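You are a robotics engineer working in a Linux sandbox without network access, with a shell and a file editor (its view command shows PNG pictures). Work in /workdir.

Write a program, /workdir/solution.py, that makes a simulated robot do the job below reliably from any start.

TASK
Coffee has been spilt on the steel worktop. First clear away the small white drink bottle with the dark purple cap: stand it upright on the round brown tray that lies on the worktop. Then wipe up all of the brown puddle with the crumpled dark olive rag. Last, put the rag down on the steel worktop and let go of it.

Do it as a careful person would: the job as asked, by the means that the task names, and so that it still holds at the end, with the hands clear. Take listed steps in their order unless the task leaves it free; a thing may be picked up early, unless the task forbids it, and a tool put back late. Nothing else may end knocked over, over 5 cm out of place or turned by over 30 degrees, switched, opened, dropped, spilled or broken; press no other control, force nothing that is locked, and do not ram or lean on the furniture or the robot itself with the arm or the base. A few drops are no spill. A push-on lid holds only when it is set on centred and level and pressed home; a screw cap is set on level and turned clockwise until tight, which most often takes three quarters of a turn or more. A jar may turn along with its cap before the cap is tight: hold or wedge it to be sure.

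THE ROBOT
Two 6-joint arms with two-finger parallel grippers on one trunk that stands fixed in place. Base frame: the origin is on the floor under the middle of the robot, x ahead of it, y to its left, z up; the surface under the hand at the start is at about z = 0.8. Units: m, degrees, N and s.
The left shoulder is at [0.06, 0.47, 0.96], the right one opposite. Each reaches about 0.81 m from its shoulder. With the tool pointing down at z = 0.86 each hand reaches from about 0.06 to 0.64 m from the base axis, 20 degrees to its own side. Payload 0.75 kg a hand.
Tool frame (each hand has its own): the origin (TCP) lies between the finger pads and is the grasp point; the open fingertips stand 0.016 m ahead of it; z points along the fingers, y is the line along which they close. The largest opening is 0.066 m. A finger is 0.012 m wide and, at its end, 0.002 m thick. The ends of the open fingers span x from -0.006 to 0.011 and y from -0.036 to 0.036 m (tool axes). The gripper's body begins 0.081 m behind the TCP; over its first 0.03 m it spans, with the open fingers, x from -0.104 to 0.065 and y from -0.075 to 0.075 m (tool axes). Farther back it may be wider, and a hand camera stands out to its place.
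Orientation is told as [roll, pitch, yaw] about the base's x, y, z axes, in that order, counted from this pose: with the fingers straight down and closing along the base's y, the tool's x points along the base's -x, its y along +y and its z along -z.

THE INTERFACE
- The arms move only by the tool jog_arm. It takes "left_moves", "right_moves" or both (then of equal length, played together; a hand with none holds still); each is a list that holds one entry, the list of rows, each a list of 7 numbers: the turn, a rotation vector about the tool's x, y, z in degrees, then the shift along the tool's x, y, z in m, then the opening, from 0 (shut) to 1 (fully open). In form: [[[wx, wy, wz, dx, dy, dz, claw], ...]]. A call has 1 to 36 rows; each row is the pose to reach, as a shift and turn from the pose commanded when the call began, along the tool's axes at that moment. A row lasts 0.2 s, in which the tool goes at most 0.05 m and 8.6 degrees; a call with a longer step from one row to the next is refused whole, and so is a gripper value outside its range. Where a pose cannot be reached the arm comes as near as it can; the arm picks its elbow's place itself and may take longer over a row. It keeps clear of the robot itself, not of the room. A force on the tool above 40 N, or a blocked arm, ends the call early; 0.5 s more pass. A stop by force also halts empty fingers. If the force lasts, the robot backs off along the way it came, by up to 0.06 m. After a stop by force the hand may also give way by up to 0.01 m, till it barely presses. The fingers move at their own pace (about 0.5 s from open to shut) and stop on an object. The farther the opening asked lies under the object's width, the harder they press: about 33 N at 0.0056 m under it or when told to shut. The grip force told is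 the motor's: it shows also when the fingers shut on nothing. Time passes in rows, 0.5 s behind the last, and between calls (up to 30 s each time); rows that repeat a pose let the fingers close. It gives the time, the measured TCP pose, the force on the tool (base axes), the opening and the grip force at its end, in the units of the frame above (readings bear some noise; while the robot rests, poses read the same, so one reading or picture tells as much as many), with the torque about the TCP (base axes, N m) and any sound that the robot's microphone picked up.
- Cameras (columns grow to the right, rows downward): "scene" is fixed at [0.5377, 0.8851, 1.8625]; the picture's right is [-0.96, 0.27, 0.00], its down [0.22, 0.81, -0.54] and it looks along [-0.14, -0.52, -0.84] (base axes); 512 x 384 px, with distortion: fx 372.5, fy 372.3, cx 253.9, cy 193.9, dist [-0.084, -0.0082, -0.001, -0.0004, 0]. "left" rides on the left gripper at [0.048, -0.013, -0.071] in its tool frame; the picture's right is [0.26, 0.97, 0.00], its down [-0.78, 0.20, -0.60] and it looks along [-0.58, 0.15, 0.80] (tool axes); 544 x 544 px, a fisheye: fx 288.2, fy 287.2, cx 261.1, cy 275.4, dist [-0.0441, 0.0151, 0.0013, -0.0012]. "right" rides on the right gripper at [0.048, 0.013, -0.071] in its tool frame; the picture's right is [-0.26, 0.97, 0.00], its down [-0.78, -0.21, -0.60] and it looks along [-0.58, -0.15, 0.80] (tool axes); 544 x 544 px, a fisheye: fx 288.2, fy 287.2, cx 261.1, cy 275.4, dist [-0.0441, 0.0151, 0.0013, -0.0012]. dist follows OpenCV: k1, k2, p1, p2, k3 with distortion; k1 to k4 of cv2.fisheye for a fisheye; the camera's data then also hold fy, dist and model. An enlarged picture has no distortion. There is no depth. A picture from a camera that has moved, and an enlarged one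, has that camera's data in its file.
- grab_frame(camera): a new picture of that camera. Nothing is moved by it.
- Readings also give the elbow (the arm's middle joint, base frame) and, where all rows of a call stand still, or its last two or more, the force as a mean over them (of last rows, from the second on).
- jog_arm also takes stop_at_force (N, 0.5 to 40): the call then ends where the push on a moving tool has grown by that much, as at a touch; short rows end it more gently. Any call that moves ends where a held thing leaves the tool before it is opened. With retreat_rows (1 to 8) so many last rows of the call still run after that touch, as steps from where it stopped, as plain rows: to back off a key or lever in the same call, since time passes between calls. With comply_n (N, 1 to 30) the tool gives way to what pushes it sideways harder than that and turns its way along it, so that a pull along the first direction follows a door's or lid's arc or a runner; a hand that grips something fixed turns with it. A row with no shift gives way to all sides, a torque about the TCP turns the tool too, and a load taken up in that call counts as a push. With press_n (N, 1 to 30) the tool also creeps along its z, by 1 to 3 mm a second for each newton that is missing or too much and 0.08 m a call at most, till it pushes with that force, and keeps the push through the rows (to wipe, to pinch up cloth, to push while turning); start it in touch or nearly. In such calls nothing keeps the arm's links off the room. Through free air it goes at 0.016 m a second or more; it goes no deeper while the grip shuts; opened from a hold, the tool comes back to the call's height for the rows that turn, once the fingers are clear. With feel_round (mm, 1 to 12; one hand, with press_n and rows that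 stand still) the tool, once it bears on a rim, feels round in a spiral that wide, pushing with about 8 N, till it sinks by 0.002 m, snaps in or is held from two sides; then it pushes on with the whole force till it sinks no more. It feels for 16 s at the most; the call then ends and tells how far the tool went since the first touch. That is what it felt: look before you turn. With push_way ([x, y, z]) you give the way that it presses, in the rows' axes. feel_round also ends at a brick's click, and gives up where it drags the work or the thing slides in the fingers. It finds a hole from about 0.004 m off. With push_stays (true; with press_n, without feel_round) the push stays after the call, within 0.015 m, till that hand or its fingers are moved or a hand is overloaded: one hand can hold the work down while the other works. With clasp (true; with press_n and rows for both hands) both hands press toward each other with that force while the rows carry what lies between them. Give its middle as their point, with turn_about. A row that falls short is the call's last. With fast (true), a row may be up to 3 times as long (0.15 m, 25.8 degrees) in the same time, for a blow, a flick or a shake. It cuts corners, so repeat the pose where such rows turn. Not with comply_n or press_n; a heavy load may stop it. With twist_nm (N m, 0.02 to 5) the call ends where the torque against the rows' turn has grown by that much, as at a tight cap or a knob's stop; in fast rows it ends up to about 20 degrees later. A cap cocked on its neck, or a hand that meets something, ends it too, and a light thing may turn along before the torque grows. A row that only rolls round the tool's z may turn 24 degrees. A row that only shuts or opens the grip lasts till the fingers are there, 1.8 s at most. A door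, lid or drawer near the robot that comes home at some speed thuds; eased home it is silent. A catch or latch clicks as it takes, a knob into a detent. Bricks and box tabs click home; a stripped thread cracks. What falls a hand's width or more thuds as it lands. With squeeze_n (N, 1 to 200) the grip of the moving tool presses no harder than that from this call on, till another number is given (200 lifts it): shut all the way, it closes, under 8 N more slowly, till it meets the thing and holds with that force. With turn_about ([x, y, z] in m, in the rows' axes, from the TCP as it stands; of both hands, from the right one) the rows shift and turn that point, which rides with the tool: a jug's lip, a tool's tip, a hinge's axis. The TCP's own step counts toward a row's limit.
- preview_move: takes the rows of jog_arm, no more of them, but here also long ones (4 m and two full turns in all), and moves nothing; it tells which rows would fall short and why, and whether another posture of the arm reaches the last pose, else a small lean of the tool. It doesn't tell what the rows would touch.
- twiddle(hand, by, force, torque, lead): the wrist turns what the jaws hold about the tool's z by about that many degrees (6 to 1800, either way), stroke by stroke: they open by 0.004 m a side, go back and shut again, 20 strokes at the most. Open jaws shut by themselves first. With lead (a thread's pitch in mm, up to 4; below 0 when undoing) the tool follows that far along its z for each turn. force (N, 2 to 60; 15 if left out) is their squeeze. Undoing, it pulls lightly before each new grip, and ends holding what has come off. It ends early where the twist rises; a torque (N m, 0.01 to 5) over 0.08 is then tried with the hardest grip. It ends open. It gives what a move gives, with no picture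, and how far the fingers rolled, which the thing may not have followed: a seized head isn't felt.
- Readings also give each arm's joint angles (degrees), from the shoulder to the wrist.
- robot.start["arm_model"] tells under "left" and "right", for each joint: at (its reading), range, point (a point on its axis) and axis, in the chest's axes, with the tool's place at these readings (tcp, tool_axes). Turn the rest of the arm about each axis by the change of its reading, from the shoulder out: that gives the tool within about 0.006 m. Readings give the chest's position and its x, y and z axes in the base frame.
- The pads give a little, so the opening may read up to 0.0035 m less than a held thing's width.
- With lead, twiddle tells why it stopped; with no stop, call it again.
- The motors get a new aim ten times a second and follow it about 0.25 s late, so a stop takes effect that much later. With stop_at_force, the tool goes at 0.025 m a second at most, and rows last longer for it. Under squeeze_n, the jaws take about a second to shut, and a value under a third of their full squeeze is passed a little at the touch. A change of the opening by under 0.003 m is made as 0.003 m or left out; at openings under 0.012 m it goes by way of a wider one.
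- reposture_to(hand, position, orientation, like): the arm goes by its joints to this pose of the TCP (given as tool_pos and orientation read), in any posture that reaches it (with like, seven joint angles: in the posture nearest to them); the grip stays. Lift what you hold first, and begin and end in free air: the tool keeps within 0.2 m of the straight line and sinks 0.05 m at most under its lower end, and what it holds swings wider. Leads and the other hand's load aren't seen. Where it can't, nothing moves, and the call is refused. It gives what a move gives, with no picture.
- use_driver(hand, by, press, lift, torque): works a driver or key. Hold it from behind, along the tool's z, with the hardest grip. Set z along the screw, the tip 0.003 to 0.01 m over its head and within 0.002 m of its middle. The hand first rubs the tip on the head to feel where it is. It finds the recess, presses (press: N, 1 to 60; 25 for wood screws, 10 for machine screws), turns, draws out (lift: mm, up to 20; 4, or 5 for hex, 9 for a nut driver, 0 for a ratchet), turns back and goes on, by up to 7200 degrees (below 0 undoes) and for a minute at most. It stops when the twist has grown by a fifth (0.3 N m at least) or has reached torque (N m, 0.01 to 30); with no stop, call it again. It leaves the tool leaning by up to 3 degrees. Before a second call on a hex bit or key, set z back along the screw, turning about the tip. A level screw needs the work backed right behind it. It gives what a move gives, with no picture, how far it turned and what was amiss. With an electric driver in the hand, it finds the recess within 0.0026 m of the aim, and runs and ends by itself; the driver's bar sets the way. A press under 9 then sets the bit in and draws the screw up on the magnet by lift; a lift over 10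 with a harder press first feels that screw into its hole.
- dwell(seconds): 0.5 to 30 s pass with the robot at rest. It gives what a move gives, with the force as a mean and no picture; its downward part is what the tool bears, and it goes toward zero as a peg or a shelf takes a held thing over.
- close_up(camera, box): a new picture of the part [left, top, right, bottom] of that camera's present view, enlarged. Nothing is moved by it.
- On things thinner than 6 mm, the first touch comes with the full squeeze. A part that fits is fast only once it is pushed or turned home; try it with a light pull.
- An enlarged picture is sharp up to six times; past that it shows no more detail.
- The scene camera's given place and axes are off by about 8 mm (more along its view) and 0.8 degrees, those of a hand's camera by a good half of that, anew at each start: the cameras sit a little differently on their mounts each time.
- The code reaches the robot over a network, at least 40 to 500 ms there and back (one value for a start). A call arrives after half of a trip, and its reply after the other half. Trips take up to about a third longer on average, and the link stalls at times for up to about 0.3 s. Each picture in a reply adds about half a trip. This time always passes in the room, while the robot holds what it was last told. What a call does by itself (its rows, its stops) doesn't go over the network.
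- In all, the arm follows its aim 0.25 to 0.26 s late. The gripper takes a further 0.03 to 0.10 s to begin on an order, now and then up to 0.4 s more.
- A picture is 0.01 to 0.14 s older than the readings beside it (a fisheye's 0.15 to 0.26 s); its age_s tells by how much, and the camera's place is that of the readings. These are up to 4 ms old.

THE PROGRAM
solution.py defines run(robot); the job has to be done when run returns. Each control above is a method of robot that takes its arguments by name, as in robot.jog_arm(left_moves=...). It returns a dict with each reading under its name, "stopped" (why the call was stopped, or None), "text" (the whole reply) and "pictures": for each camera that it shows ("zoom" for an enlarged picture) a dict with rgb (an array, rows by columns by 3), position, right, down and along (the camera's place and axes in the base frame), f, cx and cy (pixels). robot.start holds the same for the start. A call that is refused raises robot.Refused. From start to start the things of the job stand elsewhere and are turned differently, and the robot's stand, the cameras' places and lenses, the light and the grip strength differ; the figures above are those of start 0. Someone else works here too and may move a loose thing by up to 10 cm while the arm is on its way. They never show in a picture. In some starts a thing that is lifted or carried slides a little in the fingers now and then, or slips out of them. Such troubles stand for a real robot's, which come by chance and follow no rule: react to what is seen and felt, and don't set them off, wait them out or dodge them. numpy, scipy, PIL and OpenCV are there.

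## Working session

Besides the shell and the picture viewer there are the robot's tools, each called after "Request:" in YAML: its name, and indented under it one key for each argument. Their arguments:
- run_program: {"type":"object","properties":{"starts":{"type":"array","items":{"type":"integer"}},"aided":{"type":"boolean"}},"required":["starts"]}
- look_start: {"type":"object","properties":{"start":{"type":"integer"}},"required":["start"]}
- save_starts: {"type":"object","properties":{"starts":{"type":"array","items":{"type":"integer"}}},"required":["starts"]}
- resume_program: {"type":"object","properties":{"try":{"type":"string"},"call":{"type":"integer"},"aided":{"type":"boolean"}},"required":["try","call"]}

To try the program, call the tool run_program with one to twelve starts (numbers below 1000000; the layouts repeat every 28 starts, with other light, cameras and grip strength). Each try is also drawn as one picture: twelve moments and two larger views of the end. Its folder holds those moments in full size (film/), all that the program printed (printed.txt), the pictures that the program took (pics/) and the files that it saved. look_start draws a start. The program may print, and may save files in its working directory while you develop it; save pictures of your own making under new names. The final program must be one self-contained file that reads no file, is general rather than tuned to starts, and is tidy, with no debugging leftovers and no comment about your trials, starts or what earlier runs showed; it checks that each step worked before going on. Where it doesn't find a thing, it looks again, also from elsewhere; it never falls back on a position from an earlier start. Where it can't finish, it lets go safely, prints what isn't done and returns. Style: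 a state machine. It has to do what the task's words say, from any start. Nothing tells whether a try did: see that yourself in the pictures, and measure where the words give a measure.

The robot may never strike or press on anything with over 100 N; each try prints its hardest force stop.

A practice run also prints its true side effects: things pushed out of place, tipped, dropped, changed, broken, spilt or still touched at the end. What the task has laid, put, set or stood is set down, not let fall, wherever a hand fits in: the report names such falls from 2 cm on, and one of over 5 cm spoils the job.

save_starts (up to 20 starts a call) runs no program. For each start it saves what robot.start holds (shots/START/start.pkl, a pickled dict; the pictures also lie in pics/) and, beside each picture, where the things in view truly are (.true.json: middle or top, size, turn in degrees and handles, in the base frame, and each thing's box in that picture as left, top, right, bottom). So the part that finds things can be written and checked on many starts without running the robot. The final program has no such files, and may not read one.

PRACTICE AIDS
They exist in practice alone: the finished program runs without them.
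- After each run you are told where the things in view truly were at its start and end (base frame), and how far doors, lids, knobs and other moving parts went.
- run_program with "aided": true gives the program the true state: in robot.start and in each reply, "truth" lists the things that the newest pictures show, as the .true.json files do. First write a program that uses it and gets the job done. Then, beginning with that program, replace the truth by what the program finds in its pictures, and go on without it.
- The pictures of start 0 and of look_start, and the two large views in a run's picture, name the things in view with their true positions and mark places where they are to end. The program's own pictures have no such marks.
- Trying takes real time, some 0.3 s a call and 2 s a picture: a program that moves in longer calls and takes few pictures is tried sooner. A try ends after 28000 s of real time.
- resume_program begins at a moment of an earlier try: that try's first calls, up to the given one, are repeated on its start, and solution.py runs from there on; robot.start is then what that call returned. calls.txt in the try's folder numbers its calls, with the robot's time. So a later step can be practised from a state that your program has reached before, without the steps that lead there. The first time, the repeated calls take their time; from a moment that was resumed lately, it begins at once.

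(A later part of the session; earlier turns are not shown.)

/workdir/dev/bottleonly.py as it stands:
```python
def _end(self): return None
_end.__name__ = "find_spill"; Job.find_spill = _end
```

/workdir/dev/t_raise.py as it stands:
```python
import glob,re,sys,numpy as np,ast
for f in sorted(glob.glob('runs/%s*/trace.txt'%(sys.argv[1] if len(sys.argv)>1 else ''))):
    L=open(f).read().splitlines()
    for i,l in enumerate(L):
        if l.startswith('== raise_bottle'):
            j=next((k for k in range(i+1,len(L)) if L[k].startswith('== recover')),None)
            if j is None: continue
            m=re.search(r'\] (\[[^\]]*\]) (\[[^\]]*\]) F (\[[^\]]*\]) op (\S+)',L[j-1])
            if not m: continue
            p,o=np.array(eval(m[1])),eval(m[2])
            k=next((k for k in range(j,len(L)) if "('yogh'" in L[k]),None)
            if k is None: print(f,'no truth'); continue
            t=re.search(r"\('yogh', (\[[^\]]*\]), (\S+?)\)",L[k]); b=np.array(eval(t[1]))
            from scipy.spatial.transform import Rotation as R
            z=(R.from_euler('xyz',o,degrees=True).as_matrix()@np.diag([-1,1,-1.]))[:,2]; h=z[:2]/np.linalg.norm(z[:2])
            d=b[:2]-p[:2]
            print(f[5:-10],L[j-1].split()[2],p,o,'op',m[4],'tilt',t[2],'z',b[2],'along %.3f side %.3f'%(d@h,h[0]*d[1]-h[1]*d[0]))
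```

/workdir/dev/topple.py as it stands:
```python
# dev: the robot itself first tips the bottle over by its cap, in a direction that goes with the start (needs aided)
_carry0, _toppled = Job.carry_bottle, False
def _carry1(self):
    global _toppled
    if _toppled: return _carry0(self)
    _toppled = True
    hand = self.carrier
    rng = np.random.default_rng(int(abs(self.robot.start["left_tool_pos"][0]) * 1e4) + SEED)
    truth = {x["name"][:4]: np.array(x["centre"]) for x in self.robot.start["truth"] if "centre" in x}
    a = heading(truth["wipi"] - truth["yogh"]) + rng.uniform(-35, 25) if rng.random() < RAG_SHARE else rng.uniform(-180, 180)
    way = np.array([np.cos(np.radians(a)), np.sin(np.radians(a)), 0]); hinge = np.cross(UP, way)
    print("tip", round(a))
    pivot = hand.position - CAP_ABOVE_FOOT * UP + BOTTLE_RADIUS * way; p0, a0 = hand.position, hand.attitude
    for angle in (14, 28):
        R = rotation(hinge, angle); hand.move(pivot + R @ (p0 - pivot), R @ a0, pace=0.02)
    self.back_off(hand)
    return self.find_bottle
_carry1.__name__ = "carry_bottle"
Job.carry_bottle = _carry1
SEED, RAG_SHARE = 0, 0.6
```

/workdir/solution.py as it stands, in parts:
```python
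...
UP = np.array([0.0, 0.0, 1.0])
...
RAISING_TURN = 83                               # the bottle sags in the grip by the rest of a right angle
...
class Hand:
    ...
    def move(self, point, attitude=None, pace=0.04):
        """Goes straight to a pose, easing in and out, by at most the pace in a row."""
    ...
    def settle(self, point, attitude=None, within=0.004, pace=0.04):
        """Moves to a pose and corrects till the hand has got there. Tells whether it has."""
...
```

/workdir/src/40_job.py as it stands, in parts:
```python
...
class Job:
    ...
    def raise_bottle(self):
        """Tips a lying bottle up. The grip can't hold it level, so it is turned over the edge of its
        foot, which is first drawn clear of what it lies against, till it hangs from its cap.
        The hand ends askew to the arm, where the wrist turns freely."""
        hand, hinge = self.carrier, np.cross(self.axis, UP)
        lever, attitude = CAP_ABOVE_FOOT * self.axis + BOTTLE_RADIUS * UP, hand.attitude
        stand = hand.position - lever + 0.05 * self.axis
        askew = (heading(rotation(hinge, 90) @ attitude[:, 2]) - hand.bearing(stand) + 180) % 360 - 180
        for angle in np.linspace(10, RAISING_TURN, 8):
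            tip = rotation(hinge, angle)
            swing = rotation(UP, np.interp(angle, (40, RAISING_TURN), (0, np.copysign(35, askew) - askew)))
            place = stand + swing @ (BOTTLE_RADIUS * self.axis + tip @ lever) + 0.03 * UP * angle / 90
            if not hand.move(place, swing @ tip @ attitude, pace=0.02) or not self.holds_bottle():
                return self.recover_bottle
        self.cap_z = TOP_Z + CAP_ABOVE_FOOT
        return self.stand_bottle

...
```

View /workdir/runs/032_start64/film.png

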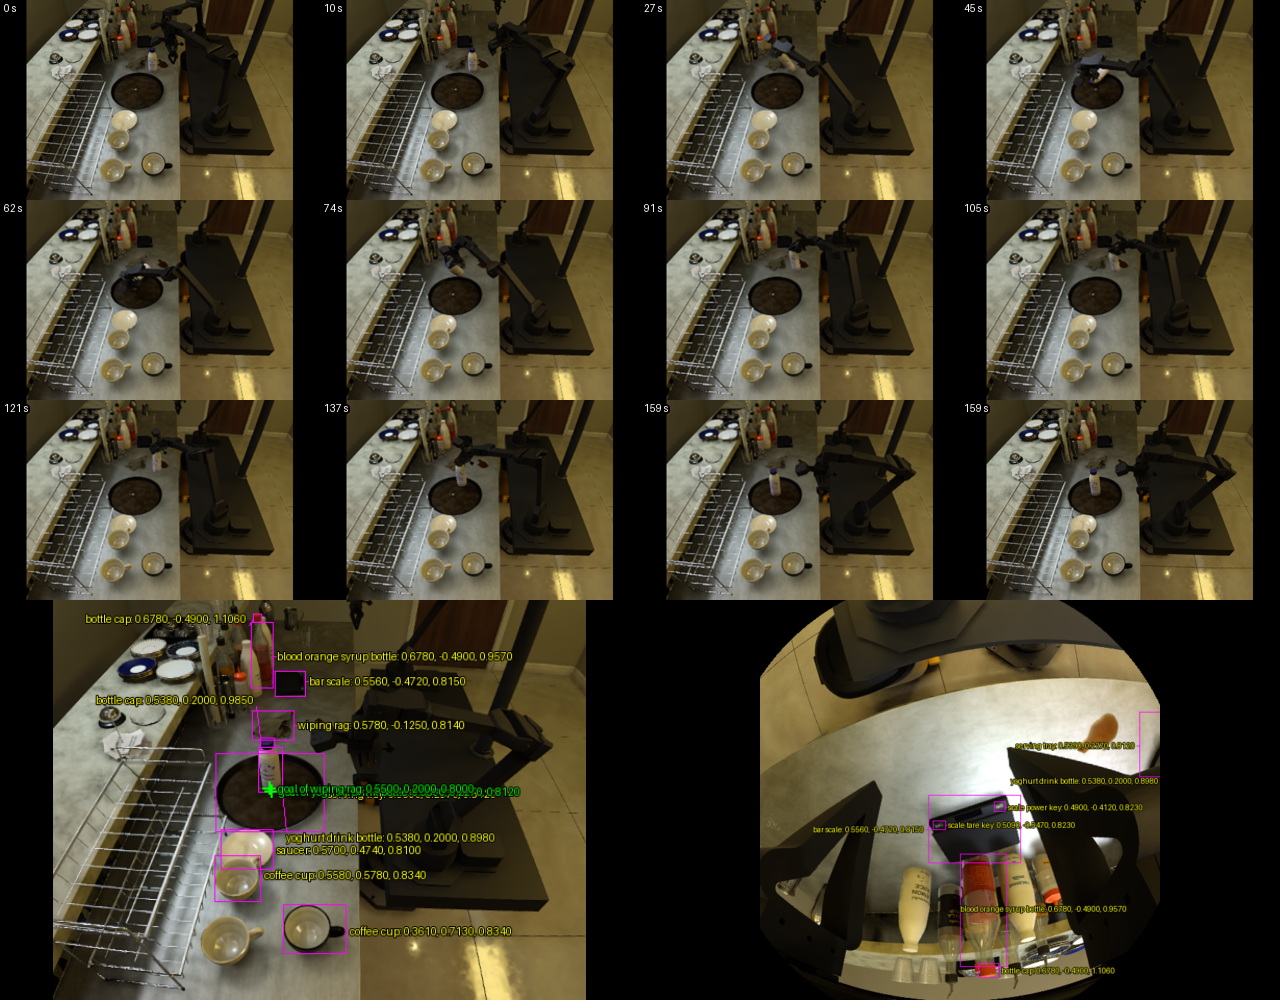

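```bash
cd /workdir; python3 - <<'E'
p='src/40_job.py'; s=open(p).read()
s=s.replace('''        for angle in np.linspace(10, RAISING_TURN, 8):
''','''        hand.settle(hand.position + 0.015 * UP, attitude, within=0.008, pace=0.02)
        for angle in np.linspace(10, RAISING_TURN, 8):
''')
open(p,'w').write(s)
p='dev/topple.py'; s=open(p).read()
s=s.replace("for angle in (14, 28):","for angle in (15, 30, 45):").replace("SEED, RAG_SHARE = 0, 0.6","SEED, RAG_SHARE = 1, 0.5")
s=s.replace("hand.move(pivot + R @ (p0 - pivot), R @ a0, pace=0.02)","hand.move(pivot + R @ (p0 - pivot), R @ a0, pace=0.02)")
open(p,'w').write(s)
E
cat src/*.py dev/topple.py dev/bottleonly.py dev/trace.py > solution.py; python3 -m py_compile solution.py
```

```text
(no output)
```

Request:
run_program:
  starts: [68,69,70,71,72,73,74,75,76,77]
  aided: true

```text
start 68: the program ran to its end; ended at 87 s after 51 calls; force stops 0; side effects: none; picture: runs/033_start68/film.png
truly, at the start (base frame, m): yoghurt drink bottle middle [0.415, -0.061, 0.893], turned 83.0 degrees; serving tray middle [0.48, 0.23, 0.812], turned -90.0 degrees; wiping rag middle [0.528, -0.075, 0.814], its own corners [[0.463, -0.023, 0.802], [0.552, 0.007, 0.802], [0.533, 0.015, 0.804], [0.459, -0.185, 0.811]], 31% lying open; steel worktop top [0.5, 0.25, 0.8], turned -90.0 degrees; bottle cap middle [0.415, -0.061, 0.98], turned 84.0 degrees; scale power key middle [0.44, -0.362, 0.823], slid to -0.0 (shut 0.0, open 0.002); bottle cap middle [0.686, -0.253, 0.949], turned -110.0 degrees; mint sprig middle [0.673, -0.183, 0.837], turned -90.0 degrees; bottle cap middle [0.664, -0.346, 1.034], turned -98.0 degrees; ribbed glass middle [0.673, -0.183, 0.836], turned -90.0 degrees; bar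 scale middle [0.506, -0.422, 0.815], turned -82.0 degrees; squeeze bottle middle [0.686, -0.253, 0.869], turned -110.0 degrees; steel muddler middle [0.719, -0.154, 0.883], turned -90.0 degrees; bar spoon middle [0.736, -0.125, 0.959], turned 132.0 degrees; coconut milk bottle middle [0.664, -0.346, 0.919], turned -98.0 degrees; scale tare key middle [0.459, -0.497, 0.823], slid to -0.0 (shut 0.0, open 0.002)
truly, at the end (base frame, m): yoghurt drink bottle middle [0.489, 0.224, 0.898], turned 102.0 degrees; serving tray middle [0.48, 0.23, 0.812], turned -90.0 degrees; wiping rag middle [0.528, -0.075, 0.814], its own corners [[0.463, -0.023, 0.802], [0.552, 0.007, 0.802], [0.533, 0.015, 0.804], [0.459, -0.185, 0.811]], 31% lying open; steel worktop top [0.5, 0.25, 0.8], turned -90.0 degrees; scale tare key middle [0.459, -0.497, 0.823], slid to -0.0 (shut 0.0, open 0.002); scale power key middle [0.44, -0.362, 0.823], slid to -0.0 (shut 0.0, open 0.002); bottle cap middle [0.489, 0.224, 0.985], turned 102.0 degrees; bottle cap middle [0.628, -0.44, 1.106], turned 20.0 degrees; bar scale middle [0.506, -0.422, 0.815], turned -82.0 degrees; saucer middle [0.52, 0.489, 0.81], turned -90.0 degrees; coffee cup middle [0.508, 0.628, 0.834], turned -117.0 degrees; blood orange syrup bottle middle [0.628, -0.44, 0.957], turned 20.0 degrees; coffee cup middle [0.311, 0.763, 0.834], turned -178.0 degrees; bottle cap middle [0.648, -0.618, 1.034], turned -145.0 degrees; bottle cap middle [0.664, -0.346, 1.034], turned -98.0 degrees; bottle cap middle [0.72, -0.462, 1.081], turned -140.0 degrees
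truly, parts that move: scale power key slides from 0 (shut) to 2 (open) mm: -0 at the start, -0 to -0 on the way, -0 at the end; scale tare key slides from 0 (shut) to 2 (open) mm: -0 at the start, -0 to -0 on the way, -0 at the end
tip -107
Done: the bottle stands on the tray, the puddle is wiped up, the rag is put down.
find_bott@0 locate_tr@4 choose_ca@5 hover_by_@5 grasp_cap@7 carry_bot@13 find_bott@19 locate_tr@22 choose_ca@23 hover_by_@23 grasp_cap@25 carry_bot@31 set_bottl@41 check_bot@47 find_spil@51 t 86.8

start 69: the program ran to its end; ended at 77 s after 50 calls; force stops 0; side effects: none; picture: runs/033_start69/film.png
truly, at the start (base frame, m): yoghurt drink bottle middle [0.455, -0.012, 0.893], turned 85.0 degrees; serving tray middle [0.53, 0.23, 0.812], turned -90.0 degrees; wiping rag middle [0.578, -0.075, 0.814], its own corners [[0.513, -0.023, 0.802], [0.602, 0.007, 0.802], [0.583, 0.015, 0.804], [0.509, -0.185, 0.811]], 31% lying open; steel worktop top [0.55, 0.25, 0.8], turned -90.0 degrees; bottle cap middle [0.455, -0.012, 0.98], turned 85.0 degrees; bar scale middle [0.556, -0.422, 0.815], turned -82.0 degrees; bottle cap middle [0.736, -0.253, 0.949], turned -110.0 degrees; mint sprig middle [0.723, -0.183, 0.837], turned -90.0 degrees; ribbed glass middle [0.723, -0.183, 0.836], turned -90.0 degrees; bottle cap middle [0.714, -0.346, 1.034], turned -98.0 degrees
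truly, at the end (base frame, m): yoghurt drink bottle middle [0.532, 0.199, 0.898], turned 109.0 degrees; serving tray middle [0.53, 0.23, 0.812], turned -90.0 degrees; wiping rag middle [0.578, -0.075, 0.814], its own corners [[0.513, -0.023, 0.802], [0.602, 0.007, 0.802], [0.583, 0.015, 0.804], [0.509, -0.185, 0.811]], 31% lying open; steel worktop top [0.55, 0.25, 0.8], turned -90.0 degrees; scale tare key middle [0.509, -0.497, 0.823], slid to -0.0 (shut 0.0, open 0.002); scale power key middle [0.49, -0.362, 0.823], slid to -0.0 (shut 0.0, open 0.002); bottle cap middle [0.532, 0.199, 0.985], turned 109.0 degrees; bar scale middle [0.556, -0.422, 0.815], turned -82.0 degrees; bottle cap middle [0.678, -0.44, 1.106], turned 20.0 degrees; coffee cup middle [0.361, 0.763, 0.834], turned -178.0 degrees; saucer middle [0.57, 0.489, 0.81], turned -90.0 degrees; coffee cup middle [0.558, 0.628, 0.834], turned -117.0 degrees; blood orange syrup bottle middle [0.678, -0.44, 0.957], turned 20.0 degrees
truly, parts that move: scale tare key slides from 0 (shut) to 2 (open) mm: -0 at the start, -0 to -0 on the way, -0 at the end; scale power key slides from 0 (shut) to 2 (open) mm: -0 at the start, -0 to -0 on the way, -0 at the end
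tip -53
Done: the bottle stands on the tray, the puddle is wiped up, the rag is put down.
find_bott@0 locate_tr@5 choose_ca@6 hover_by_@6 grasp_cap@8 carry_bot@14 find_bott@20 locate_tr@23 choose_ca@24 hover_by_@24 grasp_cap@26 carry_bot@32 set_bottl@40 check_bot@46 find_spil@50 t 76.7

start 70: the program ran to its end; ended at 252 s after 166 calls; force stops 0; side effects: yoghurt drink tipped; picture: runs/033_start70/film.png
truly, at the start (base frame, m): yoghurt drink bottle middle [0.409, -0.004, 0.893], turned 71.0 degrees; serving tray middle [0.48, 0.23, 0.812], turned -90.0 degrees; wiping rag middle [0.528, -0.075, 0.814], its own corners [[0.463, -0.023, 0.802], [0.552, 0.007, 0.802], [0.533, 0.014, 0.804], [0.459, -0.185, 0.811]], 31% lying open; steel worktop top [0.5, 0.25, 0.8], turned -90.0 degrees; bottle cap middle [0.409, -0.004, 0.98], turned 71.0 degrees; scale power key middle [0.44, -0.363, 0.823], slid to -0.0 (shut 0.0, open 0.002); bottle cap middle [0.686, -0.253, 0.949], turned -110.0 degrees; mint sprig middle [0.673, -0.183, 0.837], turned -90.0 degrees; ribbed glass middle [0.673, -0.183, 0.836], turned -90.0 degrees; bar spoon middle [0.736, -0.125, 0.959], turned 132.0 degrees; steel muddler middle [0.719, -0.154, 0.883], turned -90.0 degrees; bottle cap middle [0.664, -0.346, 1.034], turned -98.0 degrees; squeeze bottle middle [0.686, -0.253, 0.869], turned -110.0 degrees; bar scale middle [0.506, -0.422, 0.815], turned -82.0 degrees; coconut milk bottle middle [0.664, -0.346, 0.919], turned -98.0 degrees; long muddler middle [0.772, -0.13, 0.977], turned -90.0 degrees
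truly, at the end (base frame, m): yoghurt drink bottle middle [0.287, 0.035, 0.831], turned 114.0 degrees; serving tray middle [0.48, 0.23, 0.812], turned -90.0 degrees; wiping rag middle [0.528, -0.075, 0.814], its own corners [[0.463, -0.023, 0.802], [0.552, 0.007, 0.802], [0.533, 0.014, 0.804], [0.459, -0.185, 0.811]], 31% lying open; steel worktop top [0.5, 0.25, 0.8], turned -90.0 degrees; scale tare key middle [0.459, -0.497, 0.823], slid to -0.0 (shut 0.0, open 0.002); scale power key middle [0.44, -0.363, 0.823], slid to -0.0 (shut 0.0, open 0.002); bottle cap middle [0.628, -0.44, 1.106], turned 20.0 degrees; bar scale middle [0.506, -0.422, 0.815], turned -82.0 degrees; saucer middle [0.521, 0.489, 0.81], turned -90.0 degrees; coffee cup middle [0.508, 0.628, 0.834], turned -117.0 degrees; coffee cup middle [0.311, 0.763, 0.834], turned -178.0 degrees; blood orange syrup bottle middle [0.628, -0.44, 0.957], turned 20.0 degrees; bottle cap middle [0.648, -0.618, 1.034], turned -145.0 degrees; bottle cap middle [0.664, -0.346, 1.034], turned -98.0 degrees; bottle cap middle [0.72, -0.462, 1.081], turned -140.0 degrees
truly, parts that move: scale power key slides from 0 (shut) to 2 (open) mm: -0 at the start, -0 to -0 on the way, -0 at the end; scale tare key slides from 0 (shut) to 2 (open) mm: -0 at the start, -0 to -0 on the way, -0 at the end
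tip -144
Stopped: no success at the step 'find_bottle'. Not done: stand the bottle on the tray, wipe up the puddle, put the rag down.
find_bott@0 locate_tr@4 choose_ca@5 hover_by_@5 grasp_cap@7 carry_bot@13 find_bott@19 grasp_cap@24 recover_b@38 find_bott@41 grasp_cap@46 recover_b@58 find_bott@61 grasp_cap@66 recover_b@78 find_bott@81 grasp_cap@86 recover_b@98 find_bott@101 grasp_cap@106 recover_b@119 find_bott@122 grasp_cap@127 recover_b@140 find_bott@143 grasp_cap@148 recover_b@161 t 251.8

start 71: the program ran to its end; ended at 82 s after 57 calls; force stops 0; side effects: none; picture: runs/033_start71/film.png
truly, at the start (base frame, m): yoghurt drink bottle middle [0.414, -0.124, 0.893], turned 92.0 degrees; serving tray middle [0.48, 0.13, 0.812], turned -90.0 degrees; wiping rag middle [0.528, -0.175, 0.814], its own corners [[0.463, -0.123, 0.802], [0.552, -0.093, 0.802], [0.533, -0.086, 0.804], [0.459, -0.285, 0.811]], 31% lying open; steel worktop top [0.5, 0.15, 0.8], turned -90.0 degrees; bottle cap middle [0.414, -0.124, 0.98], turned 92.0 degrees; saucer middle [0.521, 0.389, 0.81], turned -90.0 degrees; scale power key middle [0.44, -0.463, 0.823], slid to -0.0 (shut 0.0, open 0.002)
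truly, at the end (base frame, m): yoghurt drink bottle middle [0.484, 0.093, 0.898], turned 115.0 degrees; serving tray middle [0.48, 0.13, 0.812], turned -90.0 degrees; wiping rag middle [0.528, -0.175, 0.814], its own corners [[0.463, -0.123, 0.802], [0.552, -0.093, 0.802], [0.533, -0.086, 0.804], [0.459, -0.285, 0.811]], 31% lying open; steel worktop top [0.5, 0.15, 0.8], turned -90.0 degrees; scale power key middle [0.44, -0.463, 0.823], slid to -0.0 (shut 0.0, open 0.002); coffee cup middle [0.311, 0.663, 0.834], turned -178.0 degrees; scale tare key middle [0.459, -0.597, 0.823], slid to -0.0 (shut 0.0, open 0.002); bottle cap middle [0.628, -0.54, 1.106], turned 20.0 degrees; coffee cup middle [0.508, 0.528, 0.834], turned -117.0 degrees; bar scale middle [0.506, -0.522, 0.815], turned -82.0 degrees; saucer middle [0.521, 0.389, 0.81], turned -90.0 degrees; bottle cap middle [0.664, -0.446, 1.034], turned -98.0 degrees; blood orange syrup bottle middle [0.628, -0.54, 0.957], turned 20.0 degrees; coffee cup middle [0.495, 0.698, 0.834], turned -156.0 degrees; coconut milk bottle middle [0.664, -0.446, 0.919], turned -98.0 degrees
truly, parts that move: scale power key slides from 0 (shut) to 2 (open) mm: -0 at the start, -0 to -0 on the way, -0 at the end; scale tare key slides from 0 (shut) to 2 (open) mm: -0 at the start, -0 to -0 on the way, -0 at the end
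tip -27
Done: the bottle stands on the tray, the puddle is wiped up, the rag is put down.
find_bott@0 locate_tr@4 choose_ca@5 hover_by_@5 grasp_cap@7 carry_bot@14 find_bott@20 locate_tr@23 choose_ca@24 hover_by_@24 grasp_cap@26 carry_bot@39 set_bottl@46 check_bot@53 find_spil@57 t 81.8

start 72: the program ran to its end; ended at 302 s after 154 calls; force stops 0; side effects: none; picture: runs/033_start72/film.png
truly, at the start (base frame, m): yoghurt drink bottle middle [0.453, -0.073, 0.893], turned -178.0 degrees; serving tray middle [0.565, 0.159, 0.812], turned -2.0 degrees; wiping rag middle [0.578, -0.125, 0.814], its own corners [[0.513, -0.073, 0.802], [0.602, -0.043, 0.802], [0.583, -0.035, 0.804], [0.509, -0.235, 0.811]], 31% lying open; steel worktop top [0.55, 0.2, 0.8], turned -90.0 degrees; bottle cap middle [0.453, -0.073, 0.98], turned -178.0 degrees; scale power key middle [0.49, -0.412, 0.823], slid to -0.0 (shut 0.0, open 0.002)
truly, at the end (base frame, m): yoghurt drink bottle middle [0.546, 0.169, 0.898], turned 160.0 degrees; serving tray middle [0.565, 0.159, 0.812], turned -2.0 degrees; wiping rag middle [0.578, -0.125, 0.814], its own corners [[0.513, -0.073, 0.802], [0.602, -0.043, 0.802], [0.583, -0.035, 0.804], [0.509, -0.235, 0.811]], 31% lying open; steel worktop top [0.55, 0.2, 0.8], turned -90.0 degrees; scale power key middle [0.49, -0.412, 0.823], slid to -0.0 (shut 0.0, open 0.002); coffee cup middle [0.361, 0.713, 0.834], turned -178.0 degrees; scale tare key middle [0.509, -0.547, 0.823], slid to -0.0 (shut 0.0, open 0.002); bottle cap middle [0.678, -0.49, 1.106], turned 20.0 degrees; bar scale middle [0.556, -0.472, 0.815], turned -82.0 degrees; coffee cup middle [0.558, 0.578, 0.834], turned -117.0 degrees;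 bottle cap middle [0.546, 0.169, 0.985], turned 160.0 degrees; saucer middle [0.57, 0.439, 0.81], turned -90.0 degrees; blood orange syrup bottle middle [0.678, -0.49, 0.957], turned 20.0 degrees
truly, parts that move: scale power key slides from 0 (shut) to 2 (open) mm: -0 at the start, -0 to -0 on the way, -0 at the end; scale tare key slides from 0 (shut) to 2 (open) mm: -0 at the start, -0 to -0 on the way, -0 at the end
tip 168
Done: the bottle stands on the tray, the puddle is wiped up, the rag is put down.
find_bott@0 locate_tr@5 choose_ca@6 hover_by_@6 grasp_cap@8 carry_bot@14 find_bott@20 grasp_cap@26 recover_b@32 find_bott@35 grasp_cap@42 recover_b@45 find_bott@48 grasp_cap@55 recover_b@60 find_bott@63 grasp_cap@70 recover_b@75 find_bott@78 grasp_cap@85 raise_bot@99 stand_bot@110 recover_b@116 find_bott@121 locate_tr@125 choose_ca@126 hover_by_@126 grasp_cap@128 carry_bot@134 set_bottl@144 check_bot@150 find_spil@154 t 301.9

start 73: the program ran to its end; ended at 85 s after 58 calls; force stops 0; side effects: none; picture: runs/033_start73/film.png
truly, at the start (base frame, m): yoghurt drink bottle middle [0.457, -0.051, 0.893], turned 3.0 degrees; serving tray middle [0.53, 0.18, 0.812], turned -90.0 degrees; wiping rag middle [0.578, -0.125, 0.814], its own corners [[0.513, -0.073, 0.802], [0.602, -0.043, 0.802], [0.583, -0.035, 0.804], [0.509, -0.235, 0.811]], 31% lying open; steel worktop top [0.55, 0.2, 0.8], turned -90.0 degrees; bottle cap middle [0.457, -0.051, 0.98], turned 3.0 degrees; scale power key middle [0.49, -0.412, 0.823], slid to -0.0 (shut 0.0, open 0.002); mint sprig middle [0.723, -0.233, 0.837], turned -90.0 degrees; ribbed glass middle [0.723, -0.233, 0.836], turned -90.0 degrees; bottle cap middle [0.736, -0.303, 0.949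], turned -110.0 degrees
truly, at the end (base frame, m): yoghurt drink bottle middle [0.559, 0.208, 0.898], turned 25.0 degrees; serving tray middle [0.53, 0.18, 0.812], turned -90.0 degrees; wiping rag middle [0.578, -0.125, 0.814], its own corners [[0.513, -0.073, 0.802], [0.602, -0.043, 0.802], [0.583, -0.035, 0.804], [0.509, -0.235, 0.811]], 31% lying open; steel worktop top [0.55, 0.2, 0.8], turned -90.0 degrees; scale power key middle [0.49, -0.412, 0.823], slid to -0.0 (shut 0.0, open 0.002); scale tare key middle [0.509, -0.547, 0.823], slid to -0.0 (shut 0.0, open 0.002); coffee cup middle [0.361, 0.713, 0.834], turned -178.0 degrees; bar scale middle [0.556, -0.472, 0.815], turned -82.0 degrees; bottle cap middle [0.678, -0.49, 1.106], turned 20.0 degrees; bottle cap middle [0.559, 0.208, 0.985], turned 25.0 degrees; coffee cup middle [0.558, 0.578, 0.834], turned -117.0 degrees; saucer middle [0.57, 0.439, 0.81], turned -90.0 degrees; blood orange syrup bottle middle [0.678, -0.49, 0.957], turned 20.0 degrees
truly, parts that move: scale power key slides from 0 (shut) to 2 (open) mm: -0 at the start, -0 to -0 on the way, -0 at the end; scale tare key slides from 0 (shut) to 2 (open) mm: -0 at the start, -0 to -0 on the way, -0 at the end
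tip -31
Done: the bottle stands on the tray, the puddle is wiped up, the rag is put down.
find_bott@0 locate_tr@5 choose_ca@6 hover_by_@6 grasp_cap@8 carry_bot@21 find_bott@27 locate_tr@30 choose_ca@31 hover_by_@31 grasp_cap@33 carry_bot@39 set_bottl@48 check_bot@54 find_spil@58 t 84.6

start 74: the program ran to its end; ended at 80 s after 49 calls; force stops 0; side effects: none; picture: runs/033_start74/film.png
truly, at the start (base frame, m): yoghurt drink bottle middle [0.453, -0.013, 0.893], turned -9.0 degrees; serving tray middle [0.53, 0.23, 0.812], turned -90.0 degrees; wiping rag middle [0.578, -0.075, 0.814], its own corners [[0.513, -0.023, 0.802], [0.602, 0.007, 0.802], [0.583, 0.015, 0.804], [0.509, -0.185, 0.811]], 31% lying open; steel worktop top [0.55, 0.25, 0.8], turned -90.0 degrees; bottle cap middle [0.453, -0.013, 0.98], turned -9.0 degrees; scale power key middle [0.49, -0.362, 0.823], slid to -0.0 (shut 0.0, open 0.002)
truly, at the end (base frame, m): yoghurt drink bottle middle [0.532, 0.186, 0.898], turned 11.0 degrees; serving tray middle [0.53, 0.23, 0.812], turned -90.0 degrees; wiping rag middle [0.578, -0.075, 0.814], its own corners [[0.513, -0.023, 0.802], [0.602, 0.007, 0.802], [0.583, 0.015, 0.804], [0.509, -0.185, 0.811]], 31% lying open; steel worktop top [0.55, 0.25, 0.8], turned -90.0 degrees; scale tare key middle [0.509, -0.497, 0.823], slid to -0.0 (shut 0.0, open 0.002); scale power key middle [0.49, -0.362, 0.823], slid to -0.0 (shut 0.0, open 0.002); bottle cap middle [0.532, 0.186, 0.985], turned 11.0 degrees; bar scale middle [0.556, -0.422, 0.815], turned -82.0 degrees; bottle cap middle [0.678, -0.44, 1.106], turned 20.0 degrees; coffee cup middle [0.361, 0.763, 0.834], turned -178.0 degrees; saucer middle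 [0.57, 0.489, 0.81], turned -90.0 degrees; coffee cup middle [0.558, 0.628, 0.834], turned -117.0 degrees; blood orange syrup bottle middle [0.678, -0.44, 0.957], turned 20.0 degrees
truly, parts that move: scale power key slides from 0 (shut) to 2 (open) mm: -0 at the start, -0 to -0 on the way, -0 at the end; scale tare key slides from 0 (shut) to 2 (open) mm: -0 at the start, -0 to -0 on the way, -0 at the end
tip -46
Done: the bottle stands on the tray, the puddle is wiped up, the rag is put down.
find_bott@0 locate_tr@4 choose_ca@5 hover_by_@5 grasp_cap@7 carry_bot@13 find_bott@19 locate_tr@22 choose_ca@23 hover_by_@23 grasp_cap@25 carry_bot@31 set_bottl@39 check_bot@45 find_spil@49 t 79.6

start 75: the program ran to its end; ended at 81 s after 53 calls; force stops 0; side effects: none; picture: runs/033_start75/film.png
truly, at the start (base frame, m): yoghurt drink bottle middle [0.402, -0.01, 0.893], turned 76.0 degrees; serving tray middle [0.48, 0.23, 0.812], turned -90.0 degrees; wiping rag middle [0.528, -0.075, 0.814], its own corners [[0.463, -0.023, 0.802], [0.552, 0.007, 0.802], [0.533, 0.015, 0.804], [0.459, -0.185, 0.811]], 31% lying open; steel worktop top [0.5, 0.25, 0.8], turned -90.0 degrees; bottle cap middle [0.402, -0.01, 0.98], turned 76.0 degrees; scale power key middle [0.44, -0.362, 0.823], slid to -0.0 (shut 0.0, open 0.002); saucer middle [0.52, 0.489, 0.81], turned -90.0 degrees
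truly, at the end (base frame, m): yoghurt drink bottle middle [0.488, 0.231, 0.898], turned 100.0 degrees; serving tray middle [0.48, 0.23, 0.812], turned -90.0 degrees; wiping rag middle [0.528, -0.075, 0.814], its own corners [[0.463, -0.023, 0.802], [0.552, 0.007, 0.802], [0.533, 0.015, 0.804], [0.459, -0.185, 0.811]], 31% lying open; steel worktop top [0.5, 0.25, 0.8], turned -90.0 degrees; scale tare key middle [0.459, -0.497, 0.823], slid to -0.0 (shut 0.0, open 0.002); bottle cap middle [0.488, 0.231, 0.985], turned 100.0 degrees; scale power key middle [0.44, -0.362, 0.823], slid to -0.0 (shut 0.0, open 0.002); bottle cap middle [0.628, -0.44, 1.106], turned 20.0 degrees; bar scale middle [0.506, -0.422, 0.815], turned -82.0 degrees; saucer middle [0.52, 0.489, 0.81], turned -90.0 degrees; coffee cup middle [0.508, 0.628, 0.834], turned -117.0 degrees; blood orange syrup bottle middle [0.628, -0.44, 0.957], turned 20.0 degrees; coffee cup middle [0.311, 0.763, 0.834], turned -178.0 degrees; bottle cap middle [0.648, -0.618, 1.034], turned -145.0 degrees; bottle cap middle [0.664, -0.346, 1.034], turned -98.0 degrees
truly, parts that move: scale power key slides from 0 (shut) to 2 (open) mm: -0 at the start, -0 to -0 on the way, -0 at the end; scale tare key slides from 0 (shut) to 2 (open) mm: -0 at the start, -0 to -0 on the way, -0 at the end
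tip -4
Done: the bottle stands on the tray, the puddle is wiped up, the rag is put down.
find_bott@0 locate_tr@5 choose_ca@6 hover_by_@6 grasp_cap@8 carry_bot@15 find_bott@21 locate_tr@24 choose_ca@25 hover_by_@25 grasp_cap@27 carry_bot@34 set_bottl@43 check_bot@49 find_spil@53 t 80.6

start 76: the program ran to its end; ended at 107 s after 73 calls; force stops 0; side effects: none; picture: runs/033_start76/film.png
truly, at the start (base frame, m): yoghurt drink bottle middle [0.411, -0.049, 0.893], turned 104.0 degrees; serving tray middle [0.48, 0.18, 0.812], turned -90.0 degrees; wiping rag middle [0.528, -0.125, 0.814], its own corners [[0.463, -0.073, 0.802], [0.552, -0.043, 0.802], [0.533, -0.035, 0.804], [0.459, -0.235, 0.811]], 31% lying open; steel worktop top [0.5, 0.2, 0.8], turned -90.0 degrees; bottle cap middle [0.411, -0.049, 0.98], turned 104.0 degrees; saucer middle [0.52, 0.439, 0.81], turned -90.0 degrees; coffee cup middle [0.508, 0.578, 0.834], turned -117.0 degrees
truly, at the end (base frame, m): yoghurt drink bottle middle [0.456, 0.157, 0.898], turned 129.0 degrees; serving tray middle [0.48, 0.18, 0.812], turned -90.0 degrees; wiping rag middle [0.528, -0.125, 0.814], its own corners [[0.463, -0.073, 0.802], [0.552, -0.043, 0.802], [0.533, -0.035, 0.804], [0.459, -0.235, 0.811]], 31% lying open; steel worktop top [0.5, 0.2, 0.8], turned -90.0 degrees; scale power key middle [0.44, -0.412, 0.823], slid to -0.0 (shut 0.0, open 0.002); scale tare key middle [0.459, -0.547, 0.823], slid to -0.0 (shut 0.0, open 0.002); bottle cap middle [0.628, -0.49, 1.106], turned 20.0 degrees; coffee cup middle [0.311, 0.713, 0.834], turned -178.0 degrees; bar scale middle [0.506, -0.472, 0.815], turned -82.0 degrees; coffee cup middle [0.508, 0.578, 0.834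], turned -117.0 degrees; bottle cap middle [0.456, 0.157, 0.985], turned 129.0 degrees; saucer middle [0.52, 0.439, 0.81], turned -90.0 degrees; blood orange syrup bottle middle [0.628, -0.49, 0.957], turned 20.0 degrees; bottle cap middle [0.664, -0.396, 1.034], turned -98.0 degrees; bottle cap middle [0.648, -0.668, 1.034], turned -145.0 degrees; coconut milk bottle middle [0.664, -0.396, 0.919], turned -98.0 degrees
truly, parts that move: scale tare key slides from 0 (shut) to 2 (open) mm: -0 at the start, -0 to -0 on the way, -0 at the end; scale power key slides from 0 (shut) to 2 (open) mm: -0 at the start, -0 to -0 on the way, -0 at the end
tip -93
STOP 40 carry_bottle stopped in row 3 (left hand): the held thing left the tool; the commanded pose is now the 
Done: the bottle stands on the tray, the puddle is wiped up, the rag is put down.
find_bott@0 locate_tr@5 choose_ca@6 hover_by_@6 grasp_cap@8 carry_bot@16 find_bott@22 locate_tr@25 choose_ca@26 hover_by_@26 grasp_cap@28 carry_bot@37 recover_b@40 find_bott@43 locate_tr@45 choose_ca@46 hover_by_@46 grasp_cap@48 carry_bot@55 set_bottl@63 check_bot@69 find_spil@73 t 107.0

start 77: the program ran to its end; ended at 80 s after 49 calls; force stops 0; side effects: none; picture: runs/033_start77/film.png
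truly, at the start (base frame, m): yoghurt drink bottle middle [0.442, 0.002, 0.893], turned -178.0 degrees; serving tray middle [0.53, 0.23, 0.812], turned -90.0 degrees; wiping rag middle [0.578, -0.075, 0.814], its own corners [[0.513, -0.023, 0.802], [0.602, 0.007, 0.802], [0.583, 0.015, 0.804], [0.509, -0.185, 0.811]], 31% lying open; steel worktop top [0.55, 0.25, 0.8], turned -90.0 degrees; bottle cap middle [0.442, 0.002, 0.98], turned -178.0 degrees; scale power key middle [0.49, -0.362, 0.823], slid to -0.0 (shut 0.0, open 0.002); bottle cap middle [0.736, -0.253, 0.949], turned -110.0 degrees; mint sprig middle [0.723, -0.183, 0.837], turned -90.0 degrees; ribbed glass middle [0.723, -0.183, 0.836], turned -90.0 degrees
truly, at the end (base frame, m): yoghurt drink bottle middle [0.528, 0.21, 0.898], turned -155.0 degrees; serving tray middle [0.53, 0.23, 0.812], turned -90.0 degrees; wiping rag middle [0.578, -0.075, 0.814], its own corners [[0.513, -0.023, 0.802], [0.602, 0.007, 0.802], [0.583, 0.015, 0.804], [0.509, -0.185, 0.811]], 31% lying open; steel worktop top [0.55, 0.25, 0.8], turned -90.0 degrees; scale tare key middle [0.509, -0.497, 0.823], slid to -0.0 (shut 0.0, open 0.002); scale power key middle [0.49, -0.362, 0.823], slid to -0.0 (shut 0.0, open 0.002); bottle cap middle [0.528, 0.21, 0.985], turned -155.0 degrees; bar scale middle [0.556, -0.422, 0.815], turned -82.0 degrees; bottle cap middle [0.678, -0.44, 1.106], turned 20.0 degrees; coffee cup middle [0.361, 0.763, 0.834], turned -178.0 degrees; saucer middle [0.57, 0.489, 0.81], turned -90.0 degrees; coffee cup middle [0.558, 0.628, 0.834], turned -117.0 degrees; blood orange syrup bottle middle [0.678, -0.44, 0.957], turned 20.0 degrees
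truly, parts that move: scale power key slides from 0 (shut) to 2 (open) mm: -0 at the start, -0 to -0 on the way, -0 at the end; scale tare key slides from 0 (shut) to 2 (open) mm: -0 at the start, -0 to -0 on the way, -0 at the end
tip -41
Done: the bottle stands on the tray, the puddle is wiped up, the rag is put down.
find_bott@0 locate_tr@4 choose_ca@5 hover_by_@5 grasp_cap@7 carry_bot@13 find_bott@19 locate_tr@22 choose_ca@23 hover_by_@23 grasp_cap@25 carry_bot@31 set_bottl@39 check_bot@45 find_spil@49 t 79.3
```

```bash
cd /workdir; python3 dev/t_raise.py 033; grep -n "" runs/033_start70/trace.txt | cut -d: -f2- | cut -c1-175 | sed -n '/^  20 /,/^  41 /p'; echo ......; cut -c1-175 runs/033_start72/trace.txt | sed -n '/^  22 /,/^  62 /p'
```

```text
033_start72 r [ 0.4535 -0.0778  0.9886] [-6.9, -65.1, 84.6] op 0.0353 tilt 0 z 0.893 along 0.006 side 0.003
  20 t29.7 l n6 d[-0.05   0.087 -0.063] [0.2213, -0.0717, 1.0958] [54.2, -24.3, -85.3] F [1.2, 1.0, -9.2] op 0.066  
  21 t32.7 l n11 d[0.186 0.116 0.01 ] [0.2818, 0.1408, 1.1071] [-1.6, -26.2, -55.8] F [8.3, -13.5, 5.5] op 0.066  
  22 grab_frame {'camera': 'left'} [('yogh', [0.287, 0.035, 0.831], 90), ('serv', [0.48, 0.23, 0.812], 0), ('wipi', [0.528, -0.075, 0.814], None)]
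     find_cap None
     find_lying_bottle [[0.211, 0.013, 0.832], [-0.978, -0.208, 0.0]]
  23 t34.9 l n6 d[ 0.031 -0.103 -0.004] [0.1794, 0.1097, 1.1003] [0.4, -24.9, -71.7] F [4.6, -12.3, 3.1] op 0.066  
  24 grab_frame {'camera': 'left'} [('yogh', [0.287, 0.035, 0.831], 90), ('serv', [0.48, 0.23, 0.812], 0), ('wipi', [0.528, -0.075, 0.814], None)]
     find_cap None
     find_lying_bottle [[0.213, 0.01, 0.832], [-0.988, -0.156, 0.0]]
     find_cap [0.2129 0.0091 0.8304]
== grasp_cap
  25 t43.0 l n36 d[ 0.009 -0.036  0.175] [0.166, 0.0362, 0.9498] [20.5, 18.7, -163.5] F [0.8, 0.3, 5.5] op 0.066  
  26 t44.0 l n2 d[-0.003 -0.004  0.011] [0.1649, 0.0367, 0.9383] [18.7, 19.1, -165.2] F [-0.8, 0.4, 5.2] op 0.066  
  27 grab_frame {'camera': 'left'} [('yogh', [0.287, 0.035, 0.831], 90), ('serv', [0.48, 0.23, 0.812], 0), ('wipi', [0.528, -0.075, 0.814], None)]
     find_cap [0.2026 0.005  0.8255]
  28 t46.2 l n7 d[-0.01   0.001  0.073] [0.1844, 0.0187, 0.8677] [18.3, 19.2, -164.8] F [-1.8, 9.4, 3.9] op 0.066  
  29 t47.2 l n2 d[-0.001  0.003 -0.002] [0.1843, 0.0181, 0.8678] [18.6, 19.1, -164.6] F [0.1, 10.4, 2.6] op 0.066  
  30 t48.2 l n2 d[-0.     0.002 -0.002] [0.1843, 0.0174, 0.8679] [18.6, 19.1, -164.7] F [-1.3, 11.8, 0.0] op 0.066  
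  31 grab_frame {'camera': 'left'} [('yogh', [0.287, 0.035, 0.831], 90), ('serv', [0.48, 0.23, 0.812], 0), ('wipi', [0.528, -0.075, 0.814], None)]
     find_cap [0.199  0.0067 0.8271]
  32 t49.6 l n5 d[-0.003 -0.     0.045] [0.1909, 0.009, 0.8439] [18.8, 19.0, -165.1] F [-2.4, 15.4, 3.8] op 0.066  
  33 t50.4 l n3 d[ 0.001 -0.002  0.019] [0.191, 0.0087, 0.8439] [18.9, 18.9, -165.1] F [-1.8, 13.9, 5.2] op 0.066  
  34 t51.2 l n3 d[ 0.001 -0.002  0.019] [0.1911, 0.0085, 0.844] [18.9, 18.9, -165.1] F [-2.4, 12.5, 3.8] op 0.066  
  35 t51.9 l n3 d[ 0.001 -0.002  0.019] [0.1911, 0.0084, 0.844] [18.9, 18.9, -165.0] F [-2.9, 11.6, 4.2] op 0.066  
  36 t52.7 l n3 d[ 0.001 -0.002  0.018] [0.1912, 0.0082, 0.8441] [19.0, 18.9, -165.0] F [-2.3, 11.8, 3.7] op 0.066  
  37 t53.5 l n3 d[ 0.001 -0.003  0.018] [0.1913, 0.008, 0.8441] [19.0, 18.9, -165.0] F [-2.8, 9.9, 3.8] op 0.066  
  38 grab_frame {'camera': 'left'} [('yogh', [0.287, 0.035, 0.831], 90), ('serv', [0.48, 0.23, 0.812], 0), ('wipi', [0.528, -0.075, 0.814], None)]
     find_cap [0.1978 0.0078 0.828 ]
== recover_bottle
  39 t55.6 l n6 d[0. 0. 0.] [0.1913, 0.0077, 0.8444] [19.1, 18.9, -165.0] F [-1.7, 9.0, 3.1] op 0.066  
  40 t56.3 l n1 d[0. 0. 0.] [0.1913, 0.0076, 0.8444] [19.1, 18.9, -165.0] F [-2.0, 8.4, 4.0] op 0.066  
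  41 t58.0 l n5 d[ 0.   0.  -0.1] [0.1561, 0.0302, 0.9199] [17.9, 19.3, -165.1] F [2.2, -15.0, -4.6] op 0.066  
......
  22 t34.5 l n14 d[ 0.049  0.089 -0.06 ] [0.2763, 0.1415, 1.1102] [-1.1, -26.9, -56.1] F [-9.2, 10.5, -10.3] op 0.0659  
  23 grab_frame {'camera': 'left'} [('yogh', [0.367, -0.026, 0.831], 90), ('serv', [0.565, 0.159, 0.812], 0), ('wipi', [0.578, -0.125, 0.814], None)]
     find_cap None
     find_lying_bottle [[0.289, -0.014, 0.832], [-0.951, 0.309, 0.0]]
  24 t38.1 l n14 d[ 0.251  0.176 -0.119] [0.2694, 0.4693, 1.0992] [-0.8, 0.1, 0.0] F [-7.7, -1.5, -9.0] op 0.0659  
  25 t41.6 r n15 d[0.03  0.365 0.   ] [0.24, -0.1069, 1.0979] [-0.6, -24.5, 63.2] F [-5.5, -12.5, -8.1] op 0.0659  
  26 grab_frame {'camera': 'right'} [('yogh', [0.367, -0.026, 0.831], 90), ('serv', [0.565, 0.159, 0.812], 0), ('wipi', [0.578, -0.125, 0.814], None)]
     find_cap None
     find_lying_bottle [[0.272, 0.002, 0.832], [-0.999, 0.052, 0.0]]
     find_cap [0.2732 0.0048 0.827 ]
== grasp_cap
  27 t49.7 r n36 d[0.006 0.047 0.176] [0.2337, -0.0217, 0.9418] [-18.6, 19.3, 170.6] F [-0.9, 0.3, 4.4] op 0.0659  
  28 t50.6 r n2 d[-0.005  0.006  0.004] [0.231, -0.0239, 0.9358] [-18.1, 19.4, 171.2] F [1.2, 2.1, 6.0] op 0.0659  
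  29 grab_frame {'camera': 'right'} [('yogh', [0.367, -0.026, 0.831], 90), ('serv', [0.565, 0.159, 0.812], 0), ('wipi', [0.578, -0.125, 0.814], None)]
     find_cap [ 0.279  -0.0081  0.8234]
  30 t52.8 r n7 d[0.005 0.016 0.072] [0.258, -0.0215, 0.8666] [-17.5, 19.4, 171.1] F [0.6, 3.0, 5.9] op 0.0659  
  31 t53.7 r n2 d[ 0.003 -0.001 -0.   ] [0.2615, -0.0212, 0.8662] [-18.0, 19.0, 171.0] F [-1.5, 1.0, 4.5] op 0.0659  
  32 grab_frame {'camera': 'right'} [('yogh', [0.367, -0.026, 0.831], 90), ('serv', [0.565, 0.159, 0.812], 0), ('wipi', [0.578, -0.125, 0.814], None)]
     find_cap None
== recover_bottle
  33 t55.7 r n6 d[0. 0. 0.] [0.2615, -0.0214, 0.8658] [-17.9, 19.0, 171.0] F [-0.8, -0.8, 4.1] op 0.0659  
  34 t56.5 r n1 d[0. 0. 0.] [0.2616, -0.0216, 0.8658] [-17.9, 19.0, 171.0] F [-1.3, -0.7, 4.4] op 0.0659  
  35 t58.0 r n5 d[ 0.  -0.  -0.1] [0.2285, -0.0477, 0.9415] [-16.4, 18.8, 171.2] F [3.9, 13.3, -3.7] op 0.0659  
== find_bottle
  36 t60.0 r n7 d[ 0.051 -0.042 -0.144] [0.2283, -0.0496, 1.1005] [-16.1, 18.8, 171.4] F [0.3, -3.8, -9.1] op 0.0659  
  37 t67.3 r n34 d[ 0.098  0.403 -0.081] [0.2685, -0.471, 1.0998] [2.1, -0.1, 0.5] F [-6.8, 1.2, -4.8] op 0.0659  
  38 t70.7 l n14 d[-0.011 -0.329  0.004] [0.2819, 0.1429, 1.0957] [0.3, -23.7, -55.8] F [-7.0, 11.4, -6.8] op 0.0659  
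  39 grab_frame {'camera': 'left'} [('yogh', [0.367, -0.026, 0.831], 90), ('serv', [0.565, 0.159, 0.812], 0), ('wipi', [0.578, -0.125, 0.814], None)]
     find_cap None
     find_lying_bottle [[0.289, -0.013, 0.832], [-0.951, 0.309, 0.0]]
  40 t74.3 l n14 d[ 0.252  0.175 -0.114] [0.2728, 0.4667, 1.0963] [-1.0, 0.0, -0.5] F [-9.3, -1.3, -10.4] op 0.0659  
  41 t77.9 r n15 d[0.021 0.368 0.013] [0.2468, -0.107, 1.0972] [-0.3, -24.1, 63.1] F [-6.1, -12.7, -8.0] op 0.0659  
  42 grab_frame {'camera': 'right'} [('yogh', [0.367, -0.026, 0.831], 90), ('serv', [0.565, 0.159, 0.812], 0), ('wipi', [0.578, -0.125, 0.814], None)]
     find_cap None
     find_lying_bottle [[0.272, 0.003, 0.832], [-1.0, 0.0, 0.0]]
     find_cap [0.2714 0.0028 0.8326]
== grasp_cap
  43 t85.9 r n36 d[0.007 0.051 0.168] [0.233, -0.0236, 0.9463] [-18.3, 19.4, 173.7] F [0.8, 2.9, 6.7] op 0.0659  
  44 t86.9 r n2 d[-0.004  0.007  0.003] [0.2302, -0.0284, 0.9381] [-17.4, 19.2, 174.2] F [0.7, 4.7, 1.7] op 0.0659  
  45 grab_frame {'camera': 'right'} [('yogh', [0.367, -0.026, 0.831], 90), ('serv', [0.565, 0.159, 0.812], 0), ('wipi', [0.578, -0.125, 0.814], None)]
     find_cap None
== recover_bottle
  46 t88.8 r n6 d[0. 0. 0.] [0.23, -0.0288, 0.9376] [-17.3, 19.2, 174.2] F [1.1, 2.7, 2.3] op 0.0659  
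  47 t89.6 r n1 d[0. 0. 0.] [0.2298, -0.0288, 0.9372] [-17.3, 19.2, 174.2] F [0.5, 2.3, 1.5] op 0.0659  
  48 t91.2 r n5 d[ 0.  -0.  -0.1] [0.1977, -0.0579, 1.0125] [-14.9, 19.0, 175.1] F [0.7, -0.4, -9.8] op 0.0659  
== find_bottle
  49 t92.7 r n5 d[ 0.028 -0.021 -0.08 ] [0.1959, -0.0574, 1.1] [-15.0, 19.0, 175.0] F [1.1, -1.6, -9.2] op 0.0659  
  50 t100.3 r n35 d[ 0.104  0.4   -0.07 ] [0.2679, -0.4722, 1.0982] [2.6, -0.3, 0.5] F [-8.8, 1.9, -10.7] op 0.0659  
  51 t103.7 l n14 d[-0.01  -0.327  0.002] [0.2797, 0.1443, 1.0986] [0.5, -24.1, -56.2] F [-6.1, 11.8, -7.5] op 0.0659  
  52 grab_frame {'camera': 'left'} [('yogh', [0.367, -0.026, 0.831], 90), ('serv', [0.565, 0.159, 0.812], 0), ('wipi', [0.578, -0.125, 0.814], None)]
     find_cap None
     find_lying_bottle [[0.289, -0.013, 0.832], [-0.951, 0.309, 0.0]]
  53 t107.2 l n14 d[ 0.251  0.174 -0.112] [0.2718, 0.4653, 1.0952] [-1.0, -0.2, -0.3] F [-4.6, -2.1, -7.3] op 0.0659  
  54 t110.8 r n15 d[0.02  0.37  0.015] [0.2481, -0.1058, 1.0975] [0.0, -24.0, 62.6] F [-5.9, -12.9, -8.8] op 0.0659  
  55 grab_frame {'camera': 'right'} [('yogh', [0.367, -0.026, 0.831], 90), ('serv', [0.565, 0.159, 0.812], 0), ('wipi', [0.578, -0.125, 0.814], None)]
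     find_cap None
     find_lying_bottle [[0.272, 0.003, 0.831], [-0.999, 0.052, 0.0]]
     find_cap [0.2719 0.0036 0.8295]
== grasp_cap
  56 t119.0 r n36 d[0.009 0.053 0.171] [0.2319, -0.0215, 0.9433] [-18.9, 19.5, 170.6] F [1.5, 4.1, 6.2] op 0.0659  
  57 t119.9 r n2 d[-0.004  0.007  0.003] [0.2299, -0.0264, 0.9367] [-17.7, 19.4, 171.3] F [1.4, 4.7, 4.6] op 0.0659  
  58 grab_frame {'camera': 'right'} [('yogh', [0.367, -0.026, 0.831], 90), ('serv', [0.565, 0.159, 0.812], 0), ('wipi', [0.578, -0.125, 0.814], None)]
     find_cap [ 0.2793 -0.0077  0.8219]
  59 t122.0 r n7 d[0.005 0.013 0.076] [0.2593, -0.0197, 0.8672] [-17.8, 18.8, 171.1] F [-1.2, 2.2, 5.4] op 0.0659  
  60 grab_frame {'camera': 'right'} [('yogh', [0.367, -0.026, 0.831], 90), ('serv', [0.565, 0.159, 0.812], 0), ('wipi', [0.578, -0.125, 0.814], None)]
     find_cap None
== recover_bottle
  61 t124.1 r n6 d[0. 0. 0.] [0.2591, -0.0202, 0.8666] [-17.7, 18.8, 171.1] F [0.6, -0.1, 5.6] op 0.0659  
  62 t124.8 r n1 d[0. 0. 0.] [0.2591, -0.0203, 0.8664] [-17.7, 18.8, 171.1] F [-1.0, -0.1, 6.1] op 0.0659  
```

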